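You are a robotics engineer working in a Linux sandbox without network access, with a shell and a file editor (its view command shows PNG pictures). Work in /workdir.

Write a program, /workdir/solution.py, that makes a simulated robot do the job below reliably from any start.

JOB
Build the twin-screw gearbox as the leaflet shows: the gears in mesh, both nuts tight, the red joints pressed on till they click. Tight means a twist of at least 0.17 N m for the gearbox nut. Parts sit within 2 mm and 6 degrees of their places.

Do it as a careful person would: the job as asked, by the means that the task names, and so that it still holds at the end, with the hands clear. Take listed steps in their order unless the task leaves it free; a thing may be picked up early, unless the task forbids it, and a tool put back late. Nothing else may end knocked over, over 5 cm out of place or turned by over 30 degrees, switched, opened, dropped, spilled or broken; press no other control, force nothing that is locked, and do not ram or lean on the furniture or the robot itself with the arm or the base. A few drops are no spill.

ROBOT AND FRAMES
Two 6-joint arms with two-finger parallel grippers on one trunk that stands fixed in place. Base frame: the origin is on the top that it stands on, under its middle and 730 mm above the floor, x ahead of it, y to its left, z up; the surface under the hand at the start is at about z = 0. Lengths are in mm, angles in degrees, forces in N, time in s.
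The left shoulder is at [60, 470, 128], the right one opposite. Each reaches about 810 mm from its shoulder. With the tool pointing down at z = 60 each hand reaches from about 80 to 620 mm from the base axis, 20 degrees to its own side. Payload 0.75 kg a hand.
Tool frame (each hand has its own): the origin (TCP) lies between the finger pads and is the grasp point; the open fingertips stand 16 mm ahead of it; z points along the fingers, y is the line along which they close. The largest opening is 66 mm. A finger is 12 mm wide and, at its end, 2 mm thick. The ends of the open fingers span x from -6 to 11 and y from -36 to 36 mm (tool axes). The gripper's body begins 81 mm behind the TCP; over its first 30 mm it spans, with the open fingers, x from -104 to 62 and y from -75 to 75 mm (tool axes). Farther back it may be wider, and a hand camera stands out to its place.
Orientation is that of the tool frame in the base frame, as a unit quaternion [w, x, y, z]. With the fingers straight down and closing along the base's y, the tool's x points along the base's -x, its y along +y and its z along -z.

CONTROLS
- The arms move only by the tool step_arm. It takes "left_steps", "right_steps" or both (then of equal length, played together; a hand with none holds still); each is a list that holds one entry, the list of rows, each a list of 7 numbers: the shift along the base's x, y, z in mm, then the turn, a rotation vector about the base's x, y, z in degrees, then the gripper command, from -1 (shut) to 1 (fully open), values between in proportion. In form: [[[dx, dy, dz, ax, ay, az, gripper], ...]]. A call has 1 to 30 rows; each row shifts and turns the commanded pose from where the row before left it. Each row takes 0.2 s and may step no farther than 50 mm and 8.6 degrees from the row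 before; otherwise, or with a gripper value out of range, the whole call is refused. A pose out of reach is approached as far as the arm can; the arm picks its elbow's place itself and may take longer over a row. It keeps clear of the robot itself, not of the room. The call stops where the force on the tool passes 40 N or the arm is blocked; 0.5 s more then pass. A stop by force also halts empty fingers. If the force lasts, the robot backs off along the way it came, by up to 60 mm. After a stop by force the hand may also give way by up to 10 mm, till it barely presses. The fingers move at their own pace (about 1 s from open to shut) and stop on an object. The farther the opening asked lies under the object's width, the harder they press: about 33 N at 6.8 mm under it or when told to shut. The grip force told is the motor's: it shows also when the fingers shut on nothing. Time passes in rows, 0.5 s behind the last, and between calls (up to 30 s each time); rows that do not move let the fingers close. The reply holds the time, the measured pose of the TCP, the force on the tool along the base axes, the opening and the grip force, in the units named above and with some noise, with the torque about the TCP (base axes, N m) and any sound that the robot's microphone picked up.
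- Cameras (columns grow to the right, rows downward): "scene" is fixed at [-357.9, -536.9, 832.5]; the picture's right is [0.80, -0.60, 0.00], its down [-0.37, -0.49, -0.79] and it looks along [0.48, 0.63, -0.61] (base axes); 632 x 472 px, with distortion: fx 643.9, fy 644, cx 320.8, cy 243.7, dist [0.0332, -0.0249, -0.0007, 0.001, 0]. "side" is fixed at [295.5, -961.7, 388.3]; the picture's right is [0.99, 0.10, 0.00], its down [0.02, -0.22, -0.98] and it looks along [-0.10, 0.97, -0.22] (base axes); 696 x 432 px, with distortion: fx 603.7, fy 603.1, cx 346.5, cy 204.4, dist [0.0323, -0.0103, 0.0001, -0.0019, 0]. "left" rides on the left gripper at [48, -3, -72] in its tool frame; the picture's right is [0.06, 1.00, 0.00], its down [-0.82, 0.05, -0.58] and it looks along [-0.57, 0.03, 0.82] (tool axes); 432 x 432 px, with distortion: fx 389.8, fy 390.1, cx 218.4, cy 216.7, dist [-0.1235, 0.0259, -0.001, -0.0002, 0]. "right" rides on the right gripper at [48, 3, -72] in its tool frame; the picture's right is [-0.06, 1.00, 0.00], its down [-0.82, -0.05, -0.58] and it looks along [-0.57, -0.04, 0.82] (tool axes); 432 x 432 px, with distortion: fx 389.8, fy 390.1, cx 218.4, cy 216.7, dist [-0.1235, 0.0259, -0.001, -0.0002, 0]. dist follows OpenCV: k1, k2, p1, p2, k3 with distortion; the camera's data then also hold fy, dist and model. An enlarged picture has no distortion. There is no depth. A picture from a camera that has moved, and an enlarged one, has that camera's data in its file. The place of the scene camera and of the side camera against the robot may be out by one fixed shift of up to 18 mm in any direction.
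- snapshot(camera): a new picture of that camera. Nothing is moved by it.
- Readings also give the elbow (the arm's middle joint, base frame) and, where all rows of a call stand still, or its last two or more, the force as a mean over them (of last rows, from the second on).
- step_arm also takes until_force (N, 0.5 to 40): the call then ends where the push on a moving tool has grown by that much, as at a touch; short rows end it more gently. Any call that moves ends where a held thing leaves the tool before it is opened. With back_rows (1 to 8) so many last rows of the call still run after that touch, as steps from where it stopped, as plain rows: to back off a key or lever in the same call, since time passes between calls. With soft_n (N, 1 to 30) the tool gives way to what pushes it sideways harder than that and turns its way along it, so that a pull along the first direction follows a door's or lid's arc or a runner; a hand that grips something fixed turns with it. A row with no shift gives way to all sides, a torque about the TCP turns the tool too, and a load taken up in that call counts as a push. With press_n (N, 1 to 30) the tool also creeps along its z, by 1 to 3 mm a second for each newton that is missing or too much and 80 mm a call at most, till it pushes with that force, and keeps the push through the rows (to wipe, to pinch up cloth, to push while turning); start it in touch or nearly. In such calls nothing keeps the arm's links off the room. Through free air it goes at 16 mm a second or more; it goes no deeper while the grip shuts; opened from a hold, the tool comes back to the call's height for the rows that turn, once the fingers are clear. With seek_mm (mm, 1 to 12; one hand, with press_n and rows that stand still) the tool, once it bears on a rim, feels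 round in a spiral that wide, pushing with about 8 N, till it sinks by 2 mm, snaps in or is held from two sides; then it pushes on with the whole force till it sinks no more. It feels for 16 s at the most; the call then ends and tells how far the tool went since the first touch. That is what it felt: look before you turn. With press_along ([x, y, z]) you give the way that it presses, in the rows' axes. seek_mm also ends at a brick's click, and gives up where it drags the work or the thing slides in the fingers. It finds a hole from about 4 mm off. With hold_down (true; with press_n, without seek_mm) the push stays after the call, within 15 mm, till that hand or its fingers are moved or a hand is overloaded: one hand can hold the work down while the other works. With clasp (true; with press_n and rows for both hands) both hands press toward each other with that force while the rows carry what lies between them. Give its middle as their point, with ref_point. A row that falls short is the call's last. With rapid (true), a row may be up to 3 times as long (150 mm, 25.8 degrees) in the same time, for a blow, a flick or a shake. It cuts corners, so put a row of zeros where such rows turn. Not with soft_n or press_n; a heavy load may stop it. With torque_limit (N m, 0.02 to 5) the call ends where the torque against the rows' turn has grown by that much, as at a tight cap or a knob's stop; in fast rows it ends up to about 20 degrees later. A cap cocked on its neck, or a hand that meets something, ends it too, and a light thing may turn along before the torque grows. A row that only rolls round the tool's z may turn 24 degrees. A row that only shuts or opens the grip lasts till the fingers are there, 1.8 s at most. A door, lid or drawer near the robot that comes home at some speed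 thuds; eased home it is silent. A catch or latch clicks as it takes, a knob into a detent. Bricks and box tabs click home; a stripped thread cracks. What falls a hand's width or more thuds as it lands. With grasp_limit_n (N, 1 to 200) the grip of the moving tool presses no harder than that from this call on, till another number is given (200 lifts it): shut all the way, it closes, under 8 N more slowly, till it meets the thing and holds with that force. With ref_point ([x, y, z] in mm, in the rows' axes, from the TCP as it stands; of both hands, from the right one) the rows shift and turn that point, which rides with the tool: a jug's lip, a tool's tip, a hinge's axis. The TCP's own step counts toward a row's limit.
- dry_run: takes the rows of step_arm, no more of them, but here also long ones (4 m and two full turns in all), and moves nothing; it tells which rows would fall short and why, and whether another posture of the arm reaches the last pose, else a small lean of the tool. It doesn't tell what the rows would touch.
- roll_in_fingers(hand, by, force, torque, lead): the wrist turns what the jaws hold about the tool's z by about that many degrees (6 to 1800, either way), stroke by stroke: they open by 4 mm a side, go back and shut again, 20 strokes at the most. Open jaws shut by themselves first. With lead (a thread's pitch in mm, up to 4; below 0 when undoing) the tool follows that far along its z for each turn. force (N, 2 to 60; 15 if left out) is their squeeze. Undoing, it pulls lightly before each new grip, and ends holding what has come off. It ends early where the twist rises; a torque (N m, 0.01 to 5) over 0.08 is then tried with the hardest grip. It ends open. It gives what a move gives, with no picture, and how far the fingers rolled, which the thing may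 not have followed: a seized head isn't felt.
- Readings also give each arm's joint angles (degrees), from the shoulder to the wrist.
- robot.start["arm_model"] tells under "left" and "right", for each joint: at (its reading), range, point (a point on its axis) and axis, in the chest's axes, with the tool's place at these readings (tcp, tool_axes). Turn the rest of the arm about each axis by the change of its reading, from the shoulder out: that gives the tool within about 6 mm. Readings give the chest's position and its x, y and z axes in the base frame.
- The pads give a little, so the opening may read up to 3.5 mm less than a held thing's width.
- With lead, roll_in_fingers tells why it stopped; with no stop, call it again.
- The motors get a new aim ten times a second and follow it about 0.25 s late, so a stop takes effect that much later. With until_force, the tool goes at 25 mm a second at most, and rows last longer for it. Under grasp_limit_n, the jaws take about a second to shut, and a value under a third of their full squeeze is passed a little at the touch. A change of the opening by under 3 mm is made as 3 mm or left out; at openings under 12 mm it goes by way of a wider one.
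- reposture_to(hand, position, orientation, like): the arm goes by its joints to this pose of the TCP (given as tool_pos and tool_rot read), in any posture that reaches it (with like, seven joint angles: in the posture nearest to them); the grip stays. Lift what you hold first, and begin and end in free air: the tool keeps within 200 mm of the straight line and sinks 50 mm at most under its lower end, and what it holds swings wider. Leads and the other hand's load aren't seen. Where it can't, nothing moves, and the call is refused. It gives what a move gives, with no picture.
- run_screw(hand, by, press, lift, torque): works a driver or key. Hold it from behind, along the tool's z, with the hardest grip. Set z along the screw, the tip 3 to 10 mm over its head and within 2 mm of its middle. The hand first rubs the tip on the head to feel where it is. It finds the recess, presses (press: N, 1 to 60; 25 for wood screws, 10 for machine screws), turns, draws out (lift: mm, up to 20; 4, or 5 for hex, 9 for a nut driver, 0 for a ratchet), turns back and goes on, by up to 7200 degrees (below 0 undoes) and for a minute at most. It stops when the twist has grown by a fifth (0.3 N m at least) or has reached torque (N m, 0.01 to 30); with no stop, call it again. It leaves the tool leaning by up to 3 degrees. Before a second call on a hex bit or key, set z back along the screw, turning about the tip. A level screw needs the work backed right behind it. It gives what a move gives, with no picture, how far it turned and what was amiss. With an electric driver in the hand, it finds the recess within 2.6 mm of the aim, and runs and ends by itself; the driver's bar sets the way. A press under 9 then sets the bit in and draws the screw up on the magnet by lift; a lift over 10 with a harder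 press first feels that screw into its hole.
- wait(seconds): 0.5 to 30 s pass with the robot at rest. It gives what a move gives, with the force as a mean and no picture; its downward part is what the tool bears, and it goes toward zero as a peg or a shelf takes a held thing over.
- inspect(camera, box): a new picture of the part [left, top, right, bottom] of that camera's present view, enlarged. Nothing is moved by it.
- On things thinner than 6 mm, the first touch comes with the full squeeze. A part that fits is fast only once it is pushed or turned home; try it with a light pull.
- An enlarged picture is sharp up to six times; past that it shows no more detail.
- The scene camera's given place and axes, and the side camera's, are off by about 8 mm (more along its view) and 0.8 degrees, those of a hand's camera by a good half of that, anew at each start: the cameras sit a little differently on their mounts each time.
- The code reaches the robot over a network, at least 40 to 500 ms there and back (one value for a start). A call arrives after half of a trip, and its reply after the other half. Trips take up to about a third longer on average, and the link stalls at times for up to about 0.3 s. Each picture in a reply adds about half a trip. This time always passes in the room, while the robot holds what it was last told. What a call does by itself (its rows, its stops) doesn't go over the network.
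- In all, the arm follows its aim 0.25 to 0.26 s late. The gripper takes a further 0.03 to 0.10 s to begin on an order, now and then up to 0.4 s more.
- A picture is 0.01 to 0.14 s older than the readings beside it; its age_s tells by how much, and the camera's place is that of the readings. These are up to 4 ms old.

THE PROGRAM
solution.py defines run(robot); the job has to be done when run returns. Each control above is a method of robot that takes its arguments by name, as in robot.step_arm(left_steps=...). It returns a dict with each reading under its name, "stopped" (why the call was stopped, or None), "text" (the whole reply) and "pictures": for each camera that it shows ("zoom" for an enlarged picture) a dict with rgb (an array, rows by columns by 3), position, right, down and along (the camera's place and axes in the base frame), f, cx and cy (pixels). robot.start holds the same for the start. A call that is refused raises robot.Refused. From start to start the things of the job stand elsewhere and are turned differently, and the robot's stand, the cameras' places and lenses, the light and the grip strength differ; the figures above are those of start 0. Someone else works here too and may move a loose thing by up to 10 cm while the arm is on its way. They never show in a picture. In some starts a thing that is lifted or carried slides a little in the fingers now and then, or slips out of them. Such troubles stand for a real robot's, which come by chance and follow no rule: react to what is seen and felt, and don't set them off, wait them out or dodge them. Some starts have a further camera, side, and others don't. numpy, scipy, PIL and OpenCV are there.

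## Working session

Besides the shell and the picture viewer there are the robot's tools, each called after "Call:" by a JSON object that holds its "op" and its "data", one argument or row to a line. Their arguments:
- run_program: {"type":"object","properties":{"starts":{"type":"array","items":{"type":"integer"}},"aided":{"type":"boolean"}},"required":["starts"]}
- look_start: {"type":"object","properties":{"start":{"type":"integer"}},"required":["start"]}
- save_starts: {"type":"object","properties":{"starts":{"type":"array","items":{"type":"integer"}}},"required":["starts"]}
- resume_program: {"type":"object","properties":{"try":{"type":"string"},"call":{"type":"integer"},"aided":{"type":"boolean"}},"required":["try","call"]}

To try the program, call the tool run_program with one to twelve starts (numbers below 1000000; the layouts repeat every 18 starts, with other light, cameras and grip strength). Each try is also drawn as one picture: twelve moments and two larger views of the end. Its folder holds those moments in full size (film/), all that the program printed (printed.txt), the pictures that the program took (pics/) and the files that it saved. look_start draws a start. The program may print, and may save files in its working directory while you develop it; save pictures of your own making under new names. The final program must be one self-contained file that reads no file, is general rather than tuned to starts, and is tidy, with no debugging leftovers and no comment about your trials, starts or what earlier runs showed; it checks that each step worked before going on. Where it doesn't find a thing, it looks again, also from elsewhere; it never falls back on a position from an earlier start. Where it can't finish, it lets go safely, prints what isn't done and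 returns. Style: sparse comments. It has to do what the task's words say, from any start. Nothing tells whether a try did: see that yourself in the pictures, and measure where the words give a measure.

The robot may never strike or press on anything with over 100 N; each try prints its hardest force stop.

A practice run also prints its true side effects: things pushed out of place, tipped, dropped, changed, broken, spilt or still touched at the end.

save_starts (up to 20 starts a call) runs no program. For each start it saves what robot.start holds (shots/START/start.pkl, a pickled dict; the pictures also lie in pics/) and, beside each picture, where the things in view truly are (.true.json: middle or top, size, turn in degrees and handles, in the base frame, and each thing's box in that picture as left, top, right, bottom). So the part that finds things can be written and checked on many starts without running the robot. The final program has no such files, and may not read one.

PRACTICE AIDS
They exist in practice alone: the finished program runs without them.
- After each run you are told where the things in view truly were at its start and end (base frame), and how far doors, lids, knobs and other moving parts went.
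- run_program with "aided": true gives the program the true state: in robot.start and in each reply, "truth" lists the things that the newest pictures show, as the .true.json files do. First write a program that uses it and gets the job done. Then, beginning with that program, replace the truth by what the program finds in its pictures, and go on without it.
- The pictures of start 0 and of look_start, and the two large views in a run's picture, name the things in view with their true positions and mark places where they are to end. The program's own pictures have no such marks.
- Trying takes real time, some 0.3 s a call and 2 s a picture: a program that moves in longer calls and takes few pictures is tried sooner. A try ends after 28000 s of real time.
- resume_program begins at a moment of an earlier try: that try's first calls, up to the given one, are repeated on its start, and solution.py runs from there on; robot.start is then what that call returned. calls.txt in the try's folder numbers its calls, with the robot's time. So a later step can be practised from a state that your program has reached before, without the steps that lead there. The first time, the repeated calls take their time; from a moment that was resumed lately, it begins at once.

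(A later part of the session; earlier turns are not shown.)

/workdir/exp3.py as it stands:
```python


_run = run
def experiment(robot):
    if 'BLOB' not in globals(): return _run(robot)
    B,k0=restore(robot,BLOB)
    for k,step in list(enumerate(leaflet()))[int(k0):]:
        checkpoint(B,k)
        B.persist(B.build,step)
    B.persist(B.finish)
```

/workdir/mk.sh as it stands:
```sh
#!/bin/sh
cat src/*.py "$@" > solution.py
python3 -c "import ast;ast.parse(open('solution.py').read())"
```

Call:
{"op": "run_program", "data": {
  "starts": [51,52,53,54,55,56,57,58,59,60,61,62]
}}

```text
start 51: the program ran to its end; ended at 1668 s after 788 calls; force stops 0; side effects: none; picture: runs/031_start51/film.png
truly, at the start (base frame, mm): bronze bush middle [453.0, 270.0, 8.0], turned -17.0 degrees; bronze bush middle [422.0, 16.0, 8.0], turned 136.0 degrees; bronze bush middle [163.0, 27.0, 8.0], turned 30.0 degrees; bronze bush middle [398.0, 198.0, 8.0], turned -28.0 degrees; large gear middle [393.0, 92.0, 32.0], turned 15.0 degrees; small gear middle [94.0, 139.0, 6.0], turned 16.0 degrees; spacer sleeve middle [120.0, 304.0, 14.0], turned -54.0 degrees; large gear middle [174.0, 384.0, 32.0], turned 130.0 degrees; small gear middle [456.0, 325.0, 6.0], turned -23.0 degrees; spacer sleeve middle [516.0, 291.0, 14.0], turned 130.0 degrees; bearing bar middle [489.0, 138.0, 17.0], turned -100.0 degrees; gearbox nut middle [220.0, 37.0, 7.0], turned 52.0 degrees; drive joint middle [224.0, -49.0, 8.0], turned 97.0 degrees; gearbox nut middle [473.0, -43.0, 7.0], turned -50.0 degrees; drive joint middle [110.0, 40.0, 8.0], turned -86.0 degrees; pump nut middle [320.0, -345.0, 96.0], turned -90.0 degrees
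truly, at the end (base frame, mm): bronze bush middle [340.0, 102.0, 75.0], turned -104.0 degrees; bronze bush middle [340.0, 102.0, 110.0], turned 11.0 degrees; bronze bush middle [340.0, 18.0, 110.0], turned 149.0 degrees; bronze bush middle [340.0, 18.0, 75.0], turned 14.0 degrees; large gear middle [341.0, 102.0, 100.0], turned 111.0 degrees; small gear middle [340.0, 50.0, 88.0], turned 128.0 degrees; spacer sleeve middle [340.0, -24.0, 88.0], turned 126.0 degrees; large gear middle [340.0, 18.0, 100.0], turned -155.0 degrees; small gear middle [340.0, 70.0, 88.0], turned 165.0 degrees; spacer sleeve middle [340.0, 144.0, 88.0], turned -20.0 degrees; bearing bar middle [340.0, 59.0, 106.0], turned -90.0 degrees; gearbox nut middle [340.0, 144.0, 116.0], turned 104.0 degrees; drive joint middle [341.0, 102.0, 135.0], turned 80.0 degrees; gearbox nut middle [340.0, -24.0, 116.0], turned -157.0 degrees; drive joint middle [340.0, 18.0, 135.0], turned -146.0 degrees; pump nut middle [320.0, -345.0, 96.0], turned -90.0 degrees
Trying again: no large gear was found.

start 52: the program ran to its end; ended at 1508 s after 744 calls; force stops 0; side effects: none; picture: runs/031_start52/film.png
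truly, at the start (base frame, mm): bronze bush middle [238.0, 165.0, 8.0], turned 53.0 degrees; bronze bush middle [386.0, 127.0, 8.0], turned -120.0 degrees; bronze bush middle [220.0, 391.0, 8.0], turned -128.0 degrees; bronze bush middle [482.0, 318.0, 8.0], turned 87.0 degrees; large gear middle [493.0, 598.0, 32.0], turned -84.0 degrees; small gear middle [207.0, 495.0, 6.0], turned 87.0 degrees; spacer sleeve middle [211.0, 310.0, 14.0], turned -149.0 degrees; large gear middle [164.0, 586.0, 32.0], turned 74.0 degrees; small gear middle [470.0, 463.0, 6.0], turned 116.0 degrees; spacer sleeve middle [260.0, 367.0, 14.0], turned -125.0 degrees; bearing bar middle [430.0, 217.0, 17.0], turned -91.0 degrees; gearbox nut middle [430.0, 52.0, 7.0], turned -19.0 degrees; drive joint middle [234.0, 36.0, 8.0], turned 100.0 degrees; gearbox nut middle [231.0, 243.0, 7.0], turned 135.0 degrees; drive joint middle [318.0, 86.0, 8.0], turned 86.0 degrees; beacon mast middle [372.0, -607.0, 31.0], turned -90.0 degrees
truly, at the end (base frame, mm): bronze bush middle [340.0, 218.0, 75.0], turned -36.0 degrees; bronze bush middle [340.0, 218.0, 110.0], turned 57.0 degrees; bronze bush middle [340.0, 302.0, 75.0], turned -159.0 degrees; bronze bush middle [340.0, 302.0, 110.0], turned -8.0 degrees; large gear middle [340.0, 302.0, 100.0], turned -135.0 degrees; small gear middle [340.0, 249.0, 88.0], turned 152.0 degrees; spacer sleeve middle [341.0, 176.0, 88.0], turned -149.0 degrees; large gear middle [340.0, 218.0, 100.0], turned 78.0 degrees; small gear middle [340.0, 270.0, 88.0], turned 40.0 degrees; spacer sleeve middle [341.0, 344.0, 88.0], turned -80.0 degrees; bearing bar middle [340.0, 261.0, 106.0], turned -90.0 degrees; gearbox nut middle [340.0, 344.0, 116.0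], turned -178.0 degrees; drive joint middle [340.0, 302.0, 135.0], turned -106.0 degrees; gearbox nut middle [340.0, 176.0, 116.0], turned -107.0 degrees; drive joint middle [340.0, 218.0, 135.0], turned 78.0 degrees; beacon mast middle [372.0, -607.0, 31.0], turned -90.0 degrees

start 53: the program ran to its end; ended at 1613 s after 774 calls; force stops 0; side effects: none; picture: runs/031_start53/film.png
truly, at the start (base frame, mm): bronze bush middle [262.0, 169.0, 8.0], turned -53.0 degrees; bronze bush middle [139.0, 86.0, 8.0], turned -59.0 degrees; bronze bush middle [528.0, -56.0, 8.0], turned 69.0 degrees; bronze bush middle [253.0, 68.0, 8.0], turned -41.0 degrees; large gear middle [262.0, 239.0, 32.0], turned -59.0 degrees; small gear middle [146.0, 34.0, 6.0], turned 8.0 degrees; spacer sleeve middle [194.0, 323.0, 14.0], turned -94.0 degrees; large gear middle [508.0, 397.0, 32.0], turned -126.0 degrees; small gear middle [204.0, 60.0, 6.0], turned -89.0 degrees; spacer sleeve middle [487.0, -52.0, 14.0], turned -27.0 degrees; bearing bar middle [460.0, 90.0, 17.0], turned -90.0 degrees; gearbox nut middle [459.0, -209.0, 7.0], turned -156.0 degrees; drive joint middle [324.0, -115.0, 8.0], turned -168.0 degrees; gearbox nut middle [400.0, 145.0, 7.0], turned 78.0 degrees; drive joint middle [337.0, -66.0, 7.0], turned -74.0 degrees; pump nut middle [320.0, -255.0, 96.0], turned -90.0 degrees
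truly, at the end (base frame, mm): bronze bush middle [340.0, 18.0, 75.0], turned 36.0 degrees; bronze bush middle [340.0, 18.0, 110.0], turned 32.0 degrees; bronze bush middle [340.0, 102.0, 110.0], turned 79.0 degrees; bronze bush middle [340.0, 102.0, 75.0], turned -42.0 degrees; large gear middle [340.0, 18.0, 100.0], turned 90.0 degrees; small gear middle [340.0, 70.0, 88.0], turned -90.0 degrees; spacer sleeve middle [340.0, 144.0, 88.0], turned 146.0 degrees; large gear middle [340.0, 102.0, 100.0], turned 148.0 degrees; small gear middle [340.0, 50.0, 88.0], turned 26.0 degrees; spacer sleeve middle [340.0, -23.0, 88.0], turned 17.0 degrees; bearing bar middle [340.0, 59.0, 106.0], turned -90.0 degrees; gearbox nut middle [340.0, -24.0, 116.0], turned -145.0 degrees; drive joint middle [340.0, 102.0, 135.0], turned -76.0 degrees; gearbox nut middle [340.0, 144.0, 116.0], turned 180.0 degrees; drive joint middle [340.0, 18.0, 135.0], turned 103.0 degrees; pump nut middle [320.0, -345.0, 96.0], turned -90.0 degrees
Trying again: the left arm was stopped: stopped in row 5 (left hand): the held thing left the tool; the commanded pose is now the measured one.

start 54: the program ran to its end; ended at 1548 s after 773 calls; force stops 0; side effects: none; picture: runs/031_start54/film.png
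truly, at the start (base frame, mm): bronze bush middle [151.0, 178.0, 8.0], turned -98.0 degrees; bronze bush middle [178.0, 369.0, 8.0], turned -99.0 degrees; bronze bush middle [403.0, -59.0, 8.0], turned 109.0 degrees; bronze bush middle [341.0, 140.0, 8.0], turned 62.0 degrees; large gear middle [7.0, 318.0, 32.0], turned 69.0 degrees; small gear middle [224.0, 231.0, 6.0], turned 165.0 degrees; spacer sleeve middle [70.0, 117.0, 14.0], turned -158.0 degrees; large gear middle [396.0, 375.0, 32.0], turned -164.0 degrees; small gear middle [174.0, 299.0, 6.0], turned -115.0 degrees; spacer sleeve middle [367.0, 233.0, 14.0], turned -91.0 degrees; bearing bar middle [434.0, 206.0, 17.0], turned -99.0 degrees; gearbox nut middle [191.0, 6.0, 7.0], turned -36.0 degrees; drive joint middle [211.0, 142.0, 8.0], turned -110.0 degrees; gearbox nut middle [381.0, 62.0, 7.0], turned -121.0 degrees; drive joint middle [151.0, -124.0, 8.0], turned -24.0 degrees; pump nut middle [270.0, -295.0, 96.0], turned -90.0 degrees
truly, at the end (base frame, mm): bronze bush middle [290.0, 68.0, 75.0], turned 126.0 degrees; bronze bush middle [290.0, 68.0, 110.0], turned -20.0 degrees; bronze bush middle [290.0, 152.0, 110.0], turned -56.0 degrees; bronze bush middle [290.0, 152.0, 75.0], turned -30.0 degrees; large gear middle [290.0, 153.0, 100.0], turned 98.0 degrees; small gear middle [290.0, 100.0, 88.0], turned 54.0 degrees; spacer sleeve middle [291.0, 194.0, 88.0], turned -84.0 degrees; large gear middle [290.0, 68.0, 100.0], turned -155.0 degrees; small gear middle [290.0, 121.0, 88.0], turned 114.0 degrees; spacer sleeve middle [290.0, 26.0, 88.0], turned 57.0 degrees; bearing bar middle [290.0, 111.0, 106.0], turned -90.0 degrees; gearbox nut middle [290.0, 194.0, 116.0],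 turned -35.0 degrees; drive joint middle [290.0, 68.0, 135.0], turned -166.0 degrees; gearbox nut middle [290.0, 26.0, 116.0], turned -132.0 degrees; drive joint middle [290.0, 153.0, 135.0], turned -12.0 degrees; pump nut middle [270.0, -295.0, 96.0], turned -90.0 degrees
Trying again: the bush is not where it was.

start 55: the program ran to its end; ended at 1614 s after 732 calls; force stops 0; side effects: none; picture: runs/031_start55/film.png
truly, at the start (base frame, mm): bronze bush middle [265.0, -80.0, 8.0], turned 167.0 degrees; bronze bush middle [249.0, -139.0, 8.0], turned 26.0 degrees; bronze bush middle [23.0, 254.0, 8.0], turned -171.0 degrees; bronze bush middle [221.0, -2.0, 8.0], turned -154.0 degrees; large gear middle [341.0, 453.0, 32.0], turned -178.0 degrees; small gear middle [371.0, 37.0, 6.0], turned -50.0 degrees; spacer sleeve middle [435.0, 454.0, 14.0], turned 56.0 degrees; large gear middle [395.0, 312.0, 32.0], turned 149.0 degrees; small gear middle [193.0, 456.0, 6.0], turned -70.0 degrees; spacer sleeve middle [360.0, 185.0, 14.0], turned -112.0 degrees; bearing bar middle [424.0, 156.0, 17.0], turned -84.0 degrees; gearbox nut middle [200.0, 218.0, 7.0], turned 161.0 degrees; drive joint middle [433.0, -41.0, 8.0], turned -109.0 degrees; gearbox nut middle [380.0, -33.0, 7.0], turned -172.0 degrees; drive joint middle [176.0, -6.0, 8.0], turned 141.0 degrees; pump nut middle [270.0, -205.0, 96.0], turned -90.0 degrees
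truly, at the end (base frame, mm): bronze bush middle [290.0, 68.0, 110.0], turned -89.0 degrees; bronze bush middle [290.0, 152.0, 110.0], turned 79.0 degrees; bronze bush middle [290.0, 68.0, 75.0], turned -68.0 degrees; large gear middle [290.0, 152.0, 100.0], turned 69.0 degrees; small gear middle [290.0, 121.0, 88.0], turned -166.0 degrees; spacer sleeve middle [290.0, 194.0, 88.0], turned -79.0 degrees; large gear middle [290.0, 68.0, 100.0], turned 141.0 degrees; small gear middle [290.0, 100.0, 88.0], turned 0.0 degrees; spacer sleeve middle [290.0, 26.0, 88.0], turned -126.0 degrees; bearing bar middle [290.0, 110.0, 106.0], turned -90.0 degrees; gearbox nut middle [290.0, 26.0, 116.0], turned 153.0 degrees; drive joint middle [290.0, 152.0, 135.0], turned -85.0 degrees; gearbox nut middle [290.0, 194.0, 116.0], turned -147.0 degrees; drive joint middle [290.0, 68.0, 135.0], turned -166.0 degrees; pump nut middle [270.0, -295.0, 96.0], turned -90.0 degrees; scrap tray middle [350.0, -435.0, 11.0], turned -90.0 degrees
Trying again: the sleeve is not where it was.

start 56: the program ran to its end; ended at 1568 s after 734 calls; force stops 0; side effects: none; picture: runs/031_start56/film.png
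truly, at the start (base frame, mm): bronze bush middle [246.0, -27.0, 8.0], turned 112.0 degrees; bronze bush middle [130.0, 310.0, 8.0], turned 51.0 degrees; bronze bush middle [173.0, -132.0, 8.0], turned 120.0 degrees; bronze bush middle [294.0, -100.0, 8.0], turned 151.0 degrees; large gear middle [291.0, 185.0, 32.0], turned -138.0 degrees; small gear middle [83.0, 176.0, 6.0], turned 57.0 degrees; spacer sleeve middle [352.0, 325.0, 14.0], turned -152.0 degrees; large gear middle [169.0, 25.0, 32.0], turned -22.0 degrees; small gear middle [135.0, 207.0, 6.0], turned 104.0 degrees; spacer sleeve middle [393.0, 346.0, 14.0], turned -111.0 degrees; bearing bar middle [394.0, 127.0, 17.0], turned -84.0 degrees; gearbox nut middle [327.0, -27.0, 7.0], turned 169.0 degrees; drive joint middle [170.0, -66.0, 8.0], turned 19.0 degrees; gearbox nut middle [119.0, -57.0, 7.0], turned -112.0 degrees; drive joint middle [314.0, 291.0, 8.0], turned -85.0 degrees; pump nut middle [220.0, -295.0, 96.0], turned -90.0 degrees
truly, at the end (base frame, mm): bronze bush middle [240.0, 68.0, 75.0], turned -81.0 degrees; bronze bush middle [240.0, 152.0, 110.0], turned -5.0 degrees; bronze bush middle [240.0, 68.0, 110.0], turned -134.0 degrees; bronze bush middle [240.0, 152.0, 75.0], turned 57.0 degrees; large gear middle [240.0, 152.0, 100.0], turned -44.0 degrees; small gear middle [240.0, 120.0, 88.0], turned 111.0 degrees; spacer sleeve middle [240.0, 26.0, 88.0], turned -46.0 degrees; large gear middle [240.0, 68.0, 100.0], turned 102.0 degrees; small gear middle [240.0, 100.0, 88.0], turned 2.0 degrees; spacer sleeve middle [240.0, 194.0, 88.0], turned 116.0 degrees; bearing bar middle [240.0, 111.0, 106.0], turned -90.0 degrees; gearbox nut middle [240.0, 26.0, 116.0],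 turned 127.0 degrees; drive joint middle [241.0, 152.0, 135.0], turned 161.0 degrees; gearbox nut middle [240.0, 194.0, 116.0], turned 93.0 degrees; drive joint middle [240.0, 68.0, 135.0], turned 95.0 degrees; pump nut middle [220.0, -295.0, 96.0], turned -90.0 degrees
Trying again: the bush is not where it was.

start 57: the program ran to its end; ended at 1668 s after 812 calls; force stops 0; side effects: none; picture: runs/031_start57/film.png
truly, at the start (base frame, mm): bronze bush middle [141.0, 60.0, 8.0], turned 99.0 degrees; bronze bush middle [412.0, 190.0, 8.0], turned 151.0 degrees; bronze bush middle [336.0, -175.0, 8.0], turned -101.0 degrees; bronze bush middle [379.0, -142.0, 8.0], turned -10.0 degrees; large gear middle [202.0, 412.0, 32.0], turned 20.0 degrees; small gear middle [88.0, 160.0, 6.0], turned 120.0 degrees; spacer sleeve middle [306.0, 109.0, 14.0], turned -43.0 degrees; large gear middle [344.0, 282.0, 32.0], turned 73.0 degrees; small gear middle [130.0, 273.0, 6.0], turned -56.0 degrees; spacer sleeve middle [298.0, 11.0, 14.0], turned 7.0 degrees; bearing bar middle [375.0, 39.0, 17.0], turned -93.0 degrees; gearbox nut middle [177.0, -79.0, 7.0], turned -139.0 degrees; drive joint middle [96.0, -2.0, 8.0], turned 50.0 degrees; gearbox nut middle [177.0, -188.0, 7.0], turned 77.0 degrees; drive joint middle [234.0, -66.0, 7.0], turned -133.0 degrees; pump nut middle [220.0, -255.0, 96.0], turned -90.0 degrees
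truly, at the end (base frame, mm): bronze bush middle [240.0, 102.0, 75.0], turned 55.0 degrees; bronze bush middle [240.0, 18.0, 75.0], turned -45.0 degrees; bronze bush middle [240.0, 103.0, 110.0], turned 49.0 degrees; bronze bush middle [240.0, 18.0, 110.0], turned -72.0 degrees; large gear middle [240.0, 103.0, 100.0], turned -84.0 degrees; small gear middle [240.0, 71.0, 88.0], turned 14.0 degrees; spacer sleeve middle [240.0, -24.0, 88.0], turned 2.0 degrees; large gear middle [240.0, 18.0, 100.0], turned -128.0 degrees; small gear middle [240.0, 50.0, 88.0], turned -1.0 degrees; spacer sleeve middle [240.0, 144.0, 88.0], turned -99.0 degrees; bearing bar middle [240.0, 61.0, 106.0], turned -90.0 degrees; gearbox nut middle [240.0, -24.0, 116.0], turned 49.0 degrees; drive joint middle [240.0, 18.0, 135.0], turned 89.0 degrees; gearbox nut middle [240.0, 144.0, 116.0], turned 119.0 degrees; drive joint middle [240.0, 102.0, 136.0], turned 102.0 degrees; pump nut middle [220.0, -345.0, 96.0], turned -90.0 degrees

start 58: the program ran to its end; ended at 1765 s after 765 calls; force stops 0; side effects: none; picture: runs/031_start58/film.png
truly, at the start (base frame, mm): bronze bush middle [208.0, 46.0, 8.0], turned -175.0 degrees; bronze bush middle [425.0, -39.0, 8.0], turned 142.0 degrees; bronze bush middle [466.0, -79.0, 8.0], turned -163.0 degrees; bronze bush middle [410.0, 130.0, 8.0], turned 33.0 degrees; large gear middle [522.0, 373.0, 32.0], turned -153.0 degrees; small gear middle [187.0, 170.0, 6.0], turned -147.0 degrees; spacer sleeve middle [207.0, 113.0, 14.0], turned -50.0 degrees; large gear middle [259.0, 312.0, 32.0], turned -177.0 degrees; small gear middle [278.0, 80.0, 6.0], turned 15.0 degrees; spacer sleeve middle [425.0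, 16.0, 14.0], turned 123.0 degrees; bearing bar middle [465.0, 88.0, 17.0], turned -90.0 degrees; gearbox nut middle [320.0, -119.0, 7.0], turned -103.0 degrees; drive joint middle [118.0, -4.0, 8.0], turned -53.0 degrees; gearbox nut middle [252.0, -12.0, 7.0], turned 24.0 degrees; drive joint middle [177.0, 2.0, 8.0], turned 5.0 degrees; pump nut middle [320.0, -255.0, 96.0], turned -90.0 degrees
truly, at the end (base frame, mm): bronze bush middle [340.0, 102.0, 75.0], turned 167.0 degrees; bronze bush middle [340.0, 19.0, 110.0], turned 99.0 degrees; bronze bush middle [340.0, 102.0, 110.0], turned -123.0 degrees; large gear middle [340.0, 102.0, 100.0], turned 111.0 degrees; small gear middle [340.0, 50.0, 88.0], turned 74.0 degrees; spacer sleeve middle [340.0, 144.0, 88.0], turned -20.0 degrees; large gear middle [340.0, 18.0, 100.0], turned -140.0 degrees; small gear middle [340.0, 71.0, 88.0], turned -63.0 degrees; spacer sleeve middle [340.0, -24.0, 88.0], turned 138.0 degrees; bearing bar middle [340.0, 61.0, 106.0], turned -90.0 degrees; gearbox nut middle [340.0, -24.0, 116.0], turned -169.0 degrees; drive joint middle [340.0, 102.0, 135.0], turned -73.0 degrees; gearbox nut middle [340.0, 144.0, 116.0], turned 60.0 degrees; drive joint middle [340.0, 18.0, 135.0], turned 103.0 degrees; pump nut middle [320.0, -345.0, 96.0], turned -90.0 degrees; clamp bar middle [320.0, -300.0, 86.0], turned -90.0 degrees

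start 59: the program ran to its end; ended at 1854 s after 753 calls; force stops 0; side effects: none; picture: runs/031_start59/film.png
truly, at the start (base frame, mm): bronze bush middle [267.0, 154.0, 8.0], turned -108.0 degrees; bronze bush middle [401.0, 207.0, 8.0], turned 173.0 degrees; bronze bush middle [321.0, -184.0, 8.0], turned -14.0 degrees; bronze bush middle [421.0, 4.0, 8.0], turned -21.0 degrees; large gear middle [317.0, 431.0, 32.0], turned -134.0 degrees; small gear middle [253.0, 15.0, 6.0], turned 66.0 degrees; spacer sleeve middle [221.0, 182.0, 14.0], turned 15.0 degrees; large gear middle [114.0, 346.0, 32.0], turned -60.0 degrees; small gear middle [217.0, 250.0, 6.0], turned -127.0 degrees; spacer sleeve middle [547.0, 375.0, 14.0], turned -70.0 degrees; bearing bar middle [461.0, 143.0, 17.0], turned -84.0 degrees; gearbox nut middle [222.0, -130.0, 7.0], turned -135.0 degrees; drive joint middle [199.0, -82.0, 8.0], turned 139.0 degrees; gearbox nut middle [434.0, -59.0, 7.0], turned -177.0 degrees; drive joint middle [274.0, 109.0, 8.0], turned -124.0 degrees; pump nut middle [320.0, -255.0, 96.0], turned -90.0 degrees
truly, at the end (base frame, mm): bronze bush middle [340.0, 102.0, 75.0], turned -160.0 degrees; bronze bush middle [340.0, 18.0, 75.0], turned -157.0 degrees; bronze bush middle [340.0, 103.0, 110.0], turned -30.0 degrees; bronze bush middle [340.0, 18.0, 110.0], turned 169.0 degrees; large gear middle [340.0, 102.0, 100.0], turned 48.0 degrees; small gear middle [340.0, 70.0, 88.0], turned 112.0 degrees; spacer sleeve middle [340.0, -24.0, 88.0], turned 168.0 degrees; large gear middle [340.0, 18.0, 100.0], turned 77.0 degrees; small gear middle [340.0, 49.0, 88.0], turned -51.0 degrees; spacer sleeve middle [340.0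, 144.0, 88.0], turned 155.0 degrees; bearing bar middle [340.0, 61.0, 106.0], turned -90.0 degrees; gearbox nut middle [340.0, -24.0, 116.0], turned 144.0 degrees; drive joint middle [340.0, 102.0, 135.0], turned -107.0 degrees; gearbox nut middle [340.0, 144.0, 116.0], turned 175.0 degrees; drive joint middle [340.0, 18.0, 135.0], turned 165.0 degrees; pump nut middle [320.0, -345.0, 96.0], turned -90.0 degrees
Trying again: the bush is not where it was.

start 60: the program ran to its end; ended at 1572 s after 750 calls; force stops 0; side effects: none; picture: runs/031_start60/film.png
truly, at the start (base frame, mm): bronze bush middle [266.0, 21.0, 8.0], turned -7.0 degrees; bronze bush middle [430.0, 175.0, 8.0], turned 118.0 degrees; bronze bush middle [346.0, -122.0, 8.0], turned -77.0 degrees; bronze bush middle [312.0, -87.0, 8.0], turned -3.0 degrees; large gear middle [369.0, 379.0, 27.0], turned 111.0 degrees; small gear middle [262.0, 151.0, 6.0], turned 71.0 degrees; spacer sleeve middle [211.0, 148.0, 14.0], turned -178.0 degrees; large gear middle [89.0, 247.0, 32.0], turned 3.0 degrees; small gear middle [432.0, 216.0, 6.0], turned 103.0 degrees; spacer sleeve middle [457.0, 268.0, 14.0], turned -111.0 degrees; bearing bar middle [459.0, 47.0, 17.0], turned -83.0 degrees; gearbox nut middle [271.0, -159.0, 7.0], turned 12.0 degrees; drive joint middle [479.0, -130.0, 8.0], turned 27.0 degrees; gearbox nut middle [231.0, 203.0, 7.0], turned 37.0 degrees; drive joint middle [198.0, 44.0, 8.0], turned 56.0 degrees; pump nut middle [320.0, -255.0, 96.0], turned -90.0 degrees
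truly, at the end (base frame, mm): bronze bush middle [340.0, 102.0, 75.0], turned -101.0 degrees; bronze bush middle [340.0, 18.0, 75.0], turned 130.0 degrees; bronze bush middle [340.0, 102.0, 110.0], turned 156.0 degrees; bronze bush middle [340.0, 18.0, 110.0], turned 35.0 degrees; large gear middle [340.0, 18.0, 100.0], turned 130.0 degrees; small gear middle [340.0, 49.0, 88.0], turned -56.0 degrees; spacer sleeve middle [340.0, -23.0, 88.0], turned -148.0 degrees; large gear middle [340.0, 102.0, 100.0], turned -64.0 degrees; small gear middle [340.0, 70.0, 88.0], turned 74.0 degrees; spacer sleeve middle [340.0, 144.0, 88.0], turned 172.0 degrees; bearing bar middle [341.0, 60.0, 106.0], turned -90.0 degrees; gearbox nut middle [340.0, -24.0, 116.0], turned -57.0 degrees; drive joint middle [340.0, 102.0, 135.0], turned -132.0 degrees; gearbox nut middle [340.0, 144.0, 116.0], turned -11.0 degrees; drive joint middle [340.0, 18.0, 135.0], turned 104.0 degrees; pump nut middle [320.0, -345.0, 96.0], turned -90.0 degrees

start 61: the program ran to its end; ended at 1585 s after 792 calls; force stops 0; side effects: none; picture: runs/031_start61/film.png
truly, at the start (base frame, mm): bronze bush middle [450.0, -72.0, 8.0], turned -165.0 degrees; bronze bush middle [400.0, 243.0, 8.0], turned 70.0 degrees; bronze bush middle [248.0, 56.0, 8.0], turned -107.0 degrees; bronze bush middle [201.0, 31.0, 8.0], turned 89.0 degrees; large gear middle [489.0, 213.0, 32.0], turned 76.0 degrees; small gear middle [337.0, 412.0, 6.0], turned 179.0 degrees; spacer sleeve middle [506.0, 330.0, 14.0], turned 155.0 degrees; large gear middle [408.0, 303.0, 32.0], turned 71.0 degrees; small gear middle [258.0, 157.0, 6.0], turned 105.0 degrees; spacer sleeve middle [429.0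, 368.0, 14.0], turned 155.0 degrees; bearing bar middle [465.0, 54.0, 17.0], turned -91.0 degrees; gearbox nut middle [138.0, 53.0, 7.0], turned 83.0 degrees; drive joint middle [225.0, 230.0, 8.0], turned 126.0 degrees; gearbox nut middle [405.0, 36.0, 7.0], turned 117.0 degrees; drive joint middle [486.0, -134.0, 8.0], turned 65.0 degrees; pump nut middle [320.0, -345.0, 96.0], turned -90.0 degrees
truly, at the end (base frame, mm): bronze bush middle [340.0, 102.0, 110.0], turned 15.0 degrees; bronze bush middle [340.0, 18.0, 75.0], turned 56.0 degrees; bronze bush middle [340.0, 102.0, 75.0], turned -153.0 degrees; bronze bush middle [340.0, 17.0, 110.0], turned 165.0 degrees; large gear middle [340.0, 102.0, 100.0], turned 58.0 degrees; small gear middle [340.0, 70.0, 88.0], turned 11.0 degrees; spacer sleeve middle [340.0, -25.0, 88.0], turned -130.0 degrees; large gear middle [340.0, 17.0, 100.0], turned 65.0 degrees; small gear middle [340.0, 49.0, 88.0], turned -25.0 degrees; spacer sleeve middle [340.0, 144.0, 88.0], turned 20.0 degrees; bearing bar middle [341.0, 60.0, 106.0], turned -90.0 degrees; gearbox nut middle [340.0, -24.0, 116.0], turned 60.0 degrees; drive joint middle [340.0, 17.0, 135.0], turned -140.0 degrees; gearbox nut middle [340.0, 144.0, 116.0], turned -144.0 degrees; drive joint middle [340.0, 102.0, 135.0], turned -137.0 degrees; pump nut middle [320.0, -345.0, 96.0], turned -90.0 degrees

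start 62: the program ran to its end; ended at 1530 s after 747 calls; force stops 0; side effects: none; picture: runs/031_start62/film.png
truly, at the start (base frame, mm): bronze bush middle [339.0, -73.0, 8.0], turned -69.0 degrees; bronze bush middle [302.0, 404.0, 8.0], turned 53.0 degrees; bronze bush middle [81.0, 264.0, 8.0], turned 131.0 degrees; bronze bush middle [90.0, -83.0, 8.0], turned 74.0 degrees; large gear middle [-41.0, 254.0, 32.0], turned -174.0 degrees; small gear middle [258.0, 478.0, 6.0], turned -48.0 degrees; spacer sleeve middle [164.0, 175.0, 14.0], turned -3.0 degrees; large gear middle [174.0, 326.0, 27.0], turned -72.0 degrees; small gear middle [405.0, 380.0, 6.0], turned -146.0 degrees; spacer sleeve middle [237.0, 433.0, 14.0], turned 98.0 degrees; bearing bar middle [324.0, 220.0, 17.0], turned -95.0 degrees; gearbox nut middle [127.0, 109.0, 7.0], turned 65.0 degrees; drive joint middle [197.0, -117.0, 8.0], turned -168.0 degrees; gearbox nut middle [95.0, -9.0, 7.0], turned 56.0 degrees; drive joint middle [372.0, -19.0, 8.0], turned 145.0 degrees; pump nut middle [220.0, -295.0, 96.0], turned -90.0 degrees
truly, at the end (base frame, mm): bronze bush middle [240.0, 68.0, 110.0], turned 59.0 degrees; bronze bush middle [240.0, 68.0, 75.0], turned 13.0 degrees; bronze bush middle [240.0, 152.0, 75.0], turned 177.0 degrees; bronze bush middle [240.0, 152.0, 110.0], turned 77.0 degrees; large gear middle [240.0, 152.0, 100.0], turned -83.0 degrees; small gear middle [240.0, 120.0, 88.0], turned -167.0 degrees; spacer sleeve middle [240.0, 26.0, 88.0], turned -167.0 degrees; large gear middle [240.0, 68.0, 100.0], turned 15.0 degrees; small gear middle [240.0, 100.0, 88.0], turned -158.0 degrees; spacer sleeve middle [240.0, 194.0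, 88.0], turned -6.0 degrees; bearing bar middle [240.0, 109.0, 106.0], turned -90.0 degrees; gearbox nut middle [240.0, 26.0, 116.0], turned -168.0 degrees; drive joint middle [240.0, 152.0, 135.0], turned -75.0 degrees; gearbox nut middle [240.0, 194.0, 116.0], turned -58.0 degrees; drive joint middle [240.0, 68.0, 135.0], turned 108.0 degrees; pump nut middle [220.0, -295.0, 96.0], turned -90.0 degrees
Trying again: the bush is not where it was.
Trying again: the base does not show.
```

```bash
cd /workdir; ls runs/031_start51 | head; ls runs/031_start51/pics | wc -l; head -3 runs/031_start51/calls.txt | cut -c1-250; grep -n "torque" runs/031_start51/calls.txt | tail -5 | cut -c1-300; grep -ic "snap\|click" runs/031_start51/calls.txt
```

```text
calls.txt
film
film.png
pics
printed.txt
solution.py
426
1 1.6 s step_arm
2 5.6 s step_arm
3 5.7 s inspect
0
```

View /workdir/runs/031_start51/film.png

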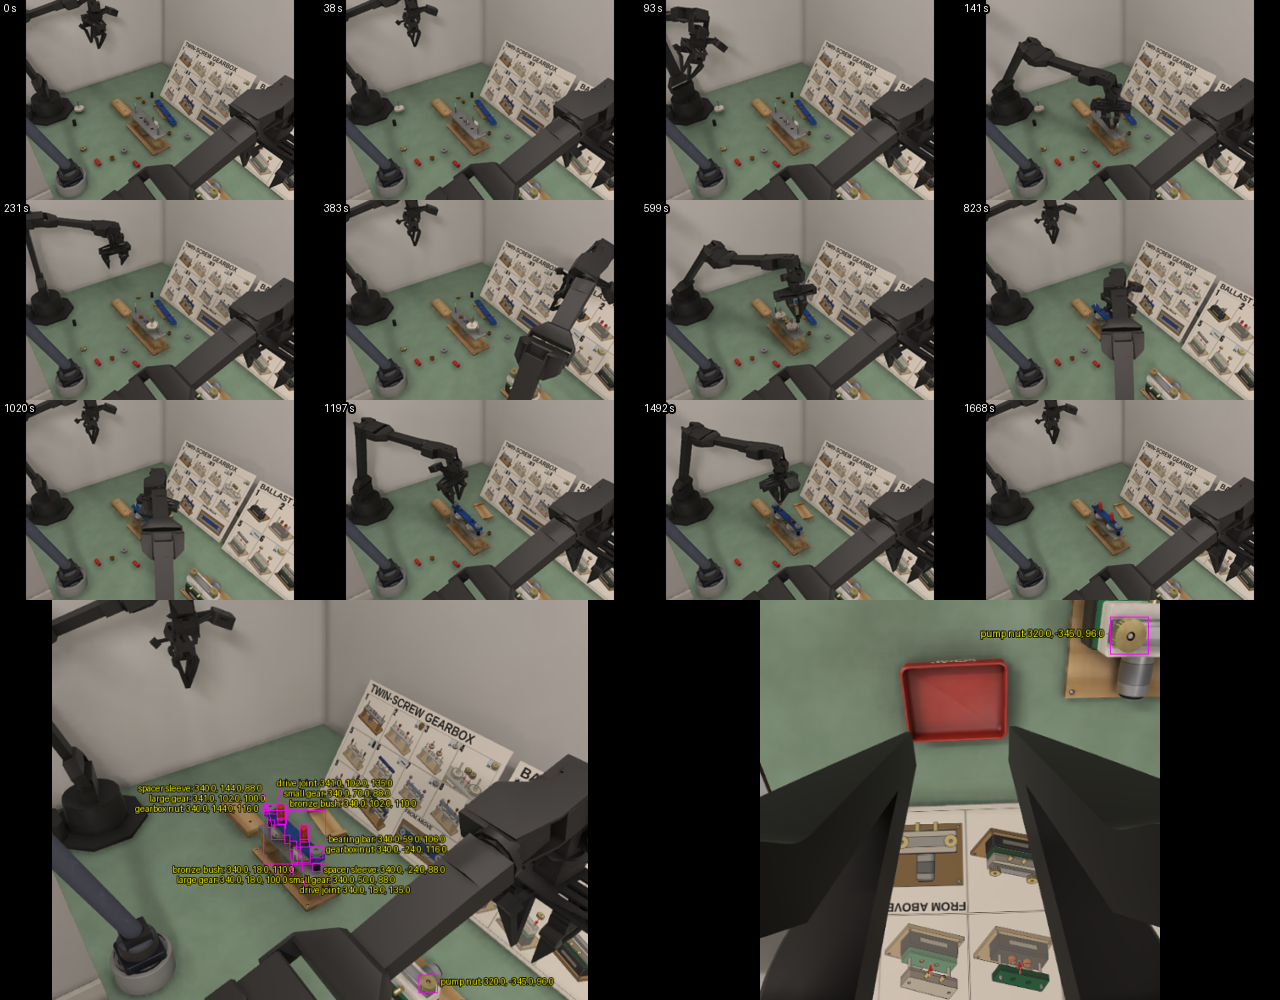

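```bash
cd /workdir && ./mk.sh exp3.py dbg.py
```

```text
(no output)
```

Call:
{"op": "run_program", "data": {
  "starts": [51,62,53]
}}

```text
start 51: the program ran to its end; ended at 1501 s after 750 calls; force stops 0; side effects: none; picture: runs/032_start51/film.png
truly, at the start (base frame, mm): bronze bush middle [453.0, 270.0, 8.0], turned -17.0 degrees; bronze bush middle [422.0, 16.0, 8.0], turned 136.0 degrees; bronze bush middle [163.0, 27.0, 8.0], turned 30.0 degrees; bronze bush middle [398.0, 198.0, 8.0], turned -28.0 degrees; large gear middle [393.0, 92.0, 32.0], turned 15.0 degrees; small gear middle [94.0, 139.0, 6.0], turned 16.0 degrees; spacer sleeve middle [120.0, 304.0, 14.0], turned -54.0 degrees; large gear middle [174.0, 384.0, 32.0], turned 130.0 degrees; small gear middle [456.0, 325.0, 6.0], turned -23.0 degrees; spacer sleeve middle [516.0, 291.0, 14.0], turned 130.0 degrees; bearing bar middle [489.0, 138.0, 17.0], turned -100.0 degrees; gearbox nut middle [220.0, 37.0, 7.0], turned 52.0 degrees; drive joint middle [224.0, -49.0, 8.0], turned 97.0 degrees; gearbox nut middle [473.0, -43.0, 7.0], turned -50.0 degrees; drive joint middle [110.0, 40.0, 8.0], turned -86.0 degrees; pump nut middle [320.0, -345.0, 96.0], turned -90.0 degrees
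truly, at the end (base frame, mm): bronze bush middle [340.0, 102.0, 75.0], turned -78.0 degrees; bronze bush middle [340.0, 102.0, 110.0], turned 15.0 degrees; bronze bush middle [340.0, 18.0, 110.0], turned 136.0 degrees; bronze bush middle [340.0, 18.0, 75.0], turned 47.0 degrees; large gear middle [340.0, 102.0, 100.0], turned 97.0 degrees; small gear middle [340.0, 70.0, 88.0], turned -64.0 degrees; spacer sleeve middle [340.0, -24.0, 88.0], turned 127.0 degrees; large gear middle [340.0, 18.0, 100.0], turned -104.0 degrees; small gear middle [340.0, 50.0, 88.0], turned 102.0 degrees; spacer sleeve middle [340.0, 144.0, 88.0], turned -36.0 degrees; bearing bar middle [340.0, 60.0, 106.0], turned -90.0 degrees; gearbox nut middle [340.0, 144.0, 116.0], turned -15.0 degrees; drive joint middle [340.0, 18.0, 135.0], turned -119.0 degrees; gearbox nut middle [340.0, -24.0, 116.0], turned 8.0 degrees; drive joint middle [340.0, 102.0, 135.0], turned -28.0 degrees; pump nut middle [320.0, -345.0, 96.0], turned -90.0 degrees
Trying again: the fingers missed the joint.
calls 750 clock 1501.1 cpu 109

start 62: the program ran to its end; ended at 1510 s after 729 calls; force stops 0; side effects: none; picture: runs/032_start62/film.png
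truly, at the start (base frame, mm): bronze bush middle [339.0, -73.0, 8.0], turned -69.0 degrees; bronze bush middle [302.0, 404.0, 8.0], turned 53.0 degrees; bronze bush middle [81.0, 264.0, 8.0], turned 131.0 degrees; bronze bush middle [90.0, -83.0, 8.0], turned 74.0 degrees; large gear middle [-41.0, 254.0, 32.0], turned -174.0 degrees; small gear middle [258.0, 478.0, 6.0], turned -48.0 degrees; spacer sleeve middle [164.0, 175.0, 14.0], turned -3.0 degrees; large gear middle [174.0, 326.0, 27.0], turned -72.0 degrees; small gear middle [405.0, 380.0, 6.0], turned -146.0 degrees; spacer sleeve middle [237.0, 433.0, 14.0], turned 98.0 degrees; bearing bar middle [324.0, 220.0, 17.0], turned -95.0 degrees; gearbox nut middle [127.0, 109.0, 7.0], turned 65.0 degrees; drive joint middle [197.0, -117.0, 8.0], turned -168.0 degrees; gearbox nut middle [95.0, -9.0, 7.0], turned 56.0 degrees; drive joint middle [372.0, -19.0, 8.0], turned 145.0 degrees; pump nut middle [220.0, -295.0, 96.0], turned -90.0 degrees
truly, at the end (base frame, mm): bronze bush middle [240.0, 68.0, 110.0], turned 68.0 degrees; bronze bush middle [240.0, 68.0, 75.0], turned 158.0 degrees; bronze bush middle [240.0, 152.0, 75.0], turned 169.0 degrees; bronze bush middle [240.0, 152.0, 110.0], turned -11.0 degrees; large gear middle [240.0, 152.0, 100.0], turned -47.0 degrees; small gear middle [240.0, 120.0, 88.0], turned 172.0 degrees; spacer sleeve middle [240.0, 26.0, 88.0], turned -167.0 degrees; large gear middle [240.0, 68.0, 100.0], turned 12.0 degrees; small gear middle [240.0, 99.0, 88.0], turned 26.0 degrees; spacer sleeve middle [240.0, 194.0, 88.0], turned -7.0 degrees; bearing bar middle [240.0, 109.0, 106.0], turned -90.0 degrees; gearbox nut middle [240.0, 26.0, 116.0], turned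 -169.0 degrees; drive joint middle [241.0, 152.0, 135.0], turned -151.0 degrees; gearbox nut middle [240.0, 194.0, 116.0], turned -62.0 degrees; drive joint middle [240.0, 68.0, 135.0], turned 64.0 degrees; pump nut middle [220.0, -295.0, 96.0], turned -90.0 degrees
Trying again: the bush does not show at its place.
calls 729 clock 1510.1 cpu 115

start 53: the program ran to its end; ended at 1615 s after 756 calls; force stops 0; side effects: none; picture: runs/032_start53/film.png
truly, at the start (base frame, mm): bronze bush middle [262.0, 169.0, 8.0], turned -53.0 degrees; bronze bush middle [139.0, 86.0, 8.0], turned -59.0 degrees; bronze bush middle [528.0, -56.0, 8.0], turned 69.0 degrees; bronze bush middle [253.0, 68.0, 8.0], turned -41.0 degrees; large gear middle [262.0, 239.0, 32.0], turned -59.0 degrees; small gear middle [146.0, 34.0, 6.0], turned 8.0 degrees; spacer sleeve middle [194.0, 323.0, 14.0], turned -94.0 degrees; large gear middle [508.0, 397.0, 32.0], turned -126.0 degrees; small gear middle [204.0, 60.0, 6.0], turned -89.0 degrees; spacer sleeve middle [487.0, -52.0, 14.0], turned -27.0 degrees; bearing bar middle [460.0, 90.0, 17.0], turned -90.0 degrees; gearbox nut middle [459.0, -209.0, 7.0], turned -156.0 degrees; drive joint middle [324.0, -115.0, 8.0], turned -168.0 degrees; gearbox nut middle [400.0, 145.0, 7.0], turned 78.0 degrees; drive joint middle [337.0, -66.0, 7.0], turned -74.0 degrees; pump nut middle [320.0, -255.0, 96.0], turned -90.0 degrees
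truly, at the end (base frame, mm): bronze bush middle [340.0, 18.0, 75.0], turned 32.0 degrees; bronze bush middle [340.0, 18.0, 110.0], turned -14.0 degrees; bronze bush middle [340.0, 102.0, 110.0], turned -57.0 degrees; bronze bush middle [340.0, 102.0, 75.0], turned -43.0 degrees; large gear middle [340.0, 18.0, 100.0], turned 104.0 degrees; small gear middle [340.0, 71.0, 88.0], turned 93.0 degrees; spacer sleeve middle [340.0, 144.0, 88.0], turned 160.0 degrees; large gear middle [340.0, 102.0, 100.0], turned 147.0 degrees; small gear middle [340.0, 50.0, 88.0], turned 23.0 degrees; spacer sleeve middle [340.0, -24.0, 88.0], turned 17.0 degrees; bearing bar middle [340.0, 61.0, 106.0], turned -90.0 degrees; gearbox nut middle [340.0, -24.0, 116.0], turned -160.0 degrees; drive joint middle [340.0, 102.0, 135.0], turned -78.0 degrees; gearbox nut middle [340.0, 144.0, 116.0], turned 143.0 degrees; drive joint middle [340.0, 18.0, 135.0], turned 95.0 degrees; pump nut middle [320.0, -345.0, 96.0], turned -90.0 degrees
Trying again: the joint does not show at its place.
calls 756 clock 1614.9 cpu 133
```

```bash
cd /workdir && for s in 51 62 53; do echo "== $s"; grep -B9 -A7 FAILED runs/032_start$s/say.txt | grep -v "touch\|step_arm" | cut -c1-150; done; ls runs/031_start51/pics | sed -n 60,66p; cat runs/031_start51/pics/$(ls runs/031_start51/pics | grep json | sed -n 30p) | head -c 600
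```

```text
== 51
[645]   seat 4 [ 0.74 -0.76  1.57 -0.44 -0.11  0.04] [ 3.  -4.5 13.5] 15.5
[646]   hold [-0.04  0.02  0.14 -0.07 -0.01  0.  ]
[646]   base 0.8 246 [-0.12 -0.78 -0.45  0.06  0.1   0.04]
[646]   seen [ 0.27  0.29  1.78 -0.57 -0.3   0.04]
[650]   base 0.85 461 [ 0.04  0.    0.32 -0.05 -0.05  0.01]
[650]   measured 0 0.81 [ 0.26  0.25 -0.06 -0.06  0.1   0.  ]
[654] joint [223.26 -44.92   0.  ] [-0.12  0.99 -0.  ] right direct 18.63 9.84 lean 45.0 [ 83.52  59.21  43.66 -35.87 115.68  -6.19]
[657]  pick 0.78 [-0.55  0.45  0.13  0.25  0.03 -0.17]
[659]  at [-0.03  0.18  1.01  0.18 -0.11 -0.07]
[663] FAILED the fingers missed the joint
[670] joint [227.37 -44.02   0.  ] [-0.09  1.    0.  ] left direct 14.4 6.25 lean 45.0 [ 65.93  21.28 111.49  77.59  12.48  89.43]
[672]  pick 0.7 [ 0.52 -0.41  0.05 -0.27 -0.02 -0.01]
[675]  at [1.07 0.91 0.1  0.01 0.12 0.64]
[678]  hold [ 1.35  0.18 -0.16 -0.19  0.21  0.15] 13.5
[678]  insert 8.18 [ 73.05  41.5   46.26 -41.67 100.54  95.08]
[682]   hold [ 0.14 -0.02  0.01  0.01  0.01 -0.01]
[682]   base 0.76 282 [-0.24  0.31 -0.2  -0.24  0.43 -0.24]
== 62
[591]   seek [ 1.66 -2.37 -0.56  0.56 -0.42 -0.1 ] [0.  1.7 1.8]
[592]   hold [-3.8  -0.04 -1.86  0.15 -4.54 -0.01]
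[592]   base 0.49 308 [-0.98 -0.6  -0.09 -0.    0.17 -0.01]
[592]   seen [-0.06  4.52  2.31  5.17 -0.83 -0.  ]
[596]   base 0.7 488 [ 0.22 -0.52 -0.11 -0.07 -0.12  0.01]
[596]   measured 0 0.16 [ 0.3   0.11  0.81 -0.16  0.07  0.  ]
[596]   measured 4 0.21 [-0.24  0.73  8.02  1.38 -0.16 -0.  ]
[596]   measured 29 0.14 [ 1.8  -1.57 22.1  -1.91 -6.96 -0.  ]
[596]   measured 7 0.23 [ 0.59  0.22  6.65 -1.26 -0.87  0.  ]
[596] FAILED the bush does not show at its place
[603]   base 0.55 703 [ 0.16  0.42  0.67 -0.04  0.07  0.09]
[603]   measured 0 0.82 [ 0.1  -0.33  0.14  0.17 -0.26 -0.  ]
[608] bush [ 97.29 -80.31   0.  ] [-0. -0.  1.] left direct 0.0 0.0 lean 0.0 [86.36 45.63 54.15  1.89 78.82 73.76]
[610]  pick 0.84 [ 0.4   0.69 -0.21  0.12  0.2  -0.  ]
[614]  at [-0.38 -0.29  0.85 -0.14 -0.03  0.02]
[617]  hold [-0.92  0.09 -0.56  0.18 -0.15 -0.1 ] 16.0
[617]  insert 2.14 [ 60.44   1.67  99.27   2.1   77.67 -26.42]
== 53
[732]   seat 4 [-0.68 -0.54  6.32  0.2   0.08 -0.06] [-5.8 -6.6  4.5] 13.5
[733]   hold [-2.6  -0.46 -3.48  0.62 -9.64  0.86]
[733]   base 0.49 121 [0.47 0.12 0.3  0.02 0.14 0.02]
[733]   seen [-0.13 -4.18  6.75 -9.5  -1.61 -0.43]
[737]   base 0.56 487 [-0.1  -0.1  -0.66  0.03  0.31  0.02]
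[737]   measured 5.0 0.27 [-0.81 -0.11  3.36  1.89 -2.31 -0.  ]
[737]   measured 0 0.2 [-0.73  0.08  2.14  0.93 -2.22  0.  ]
[737]   measured 9.0 0.38 [-1.64 -1.    6.15  2.41 -0.41 -0.  ]
[737]   measured 12 0.39 [-1.64 -1.04  6.47  2.52 -0.33 -0.  ]
[737] FAILED the joint does not show at its place
[744]   base 0.69 965 [ 0.72  0.3   0.6   0.2   0.28 -0.09]
[744]   measured 5.0 0.24 [ 0.04  1.24  0.59  0.83 -1.15 -0.  ]
[744]   measured 0 0.26 [-0.03  0.76 -1.88  1.01 -1.29 -0.  ]
[744]   measured 9.0 0.67 [-1.01 -0.65  6.12 -6.97 -0.71  0.  ]
[747]   base 0.66 1022 [ 0.63  0.34  0.4   0.03  0.41 -0.15]
[747]   measured 5.0 0.24 [ 0.08  1.35  1.2   0.85 -1.33 -0.  ]
[747]   measured 0 0.24 [-0.06  0.76 -1.72  0.76 -1.34 -0.  ]
071_zoom.png
079_zoom.json
079_zoom.png
082_zoom.json
082_zoom.png
083_zoom.json
083_zoom.png
{"position": [354.5, 198.9, 120.7], "right": [-0.0406, 0.9982, -0.0439], "down": [0.83, 0.0582, 0.5547], "along": [0.5563, -0.014, -0.8308], "f": 1340.7, "cx": 210.2, "cy": 561.4, "age_s": 0.052}
```

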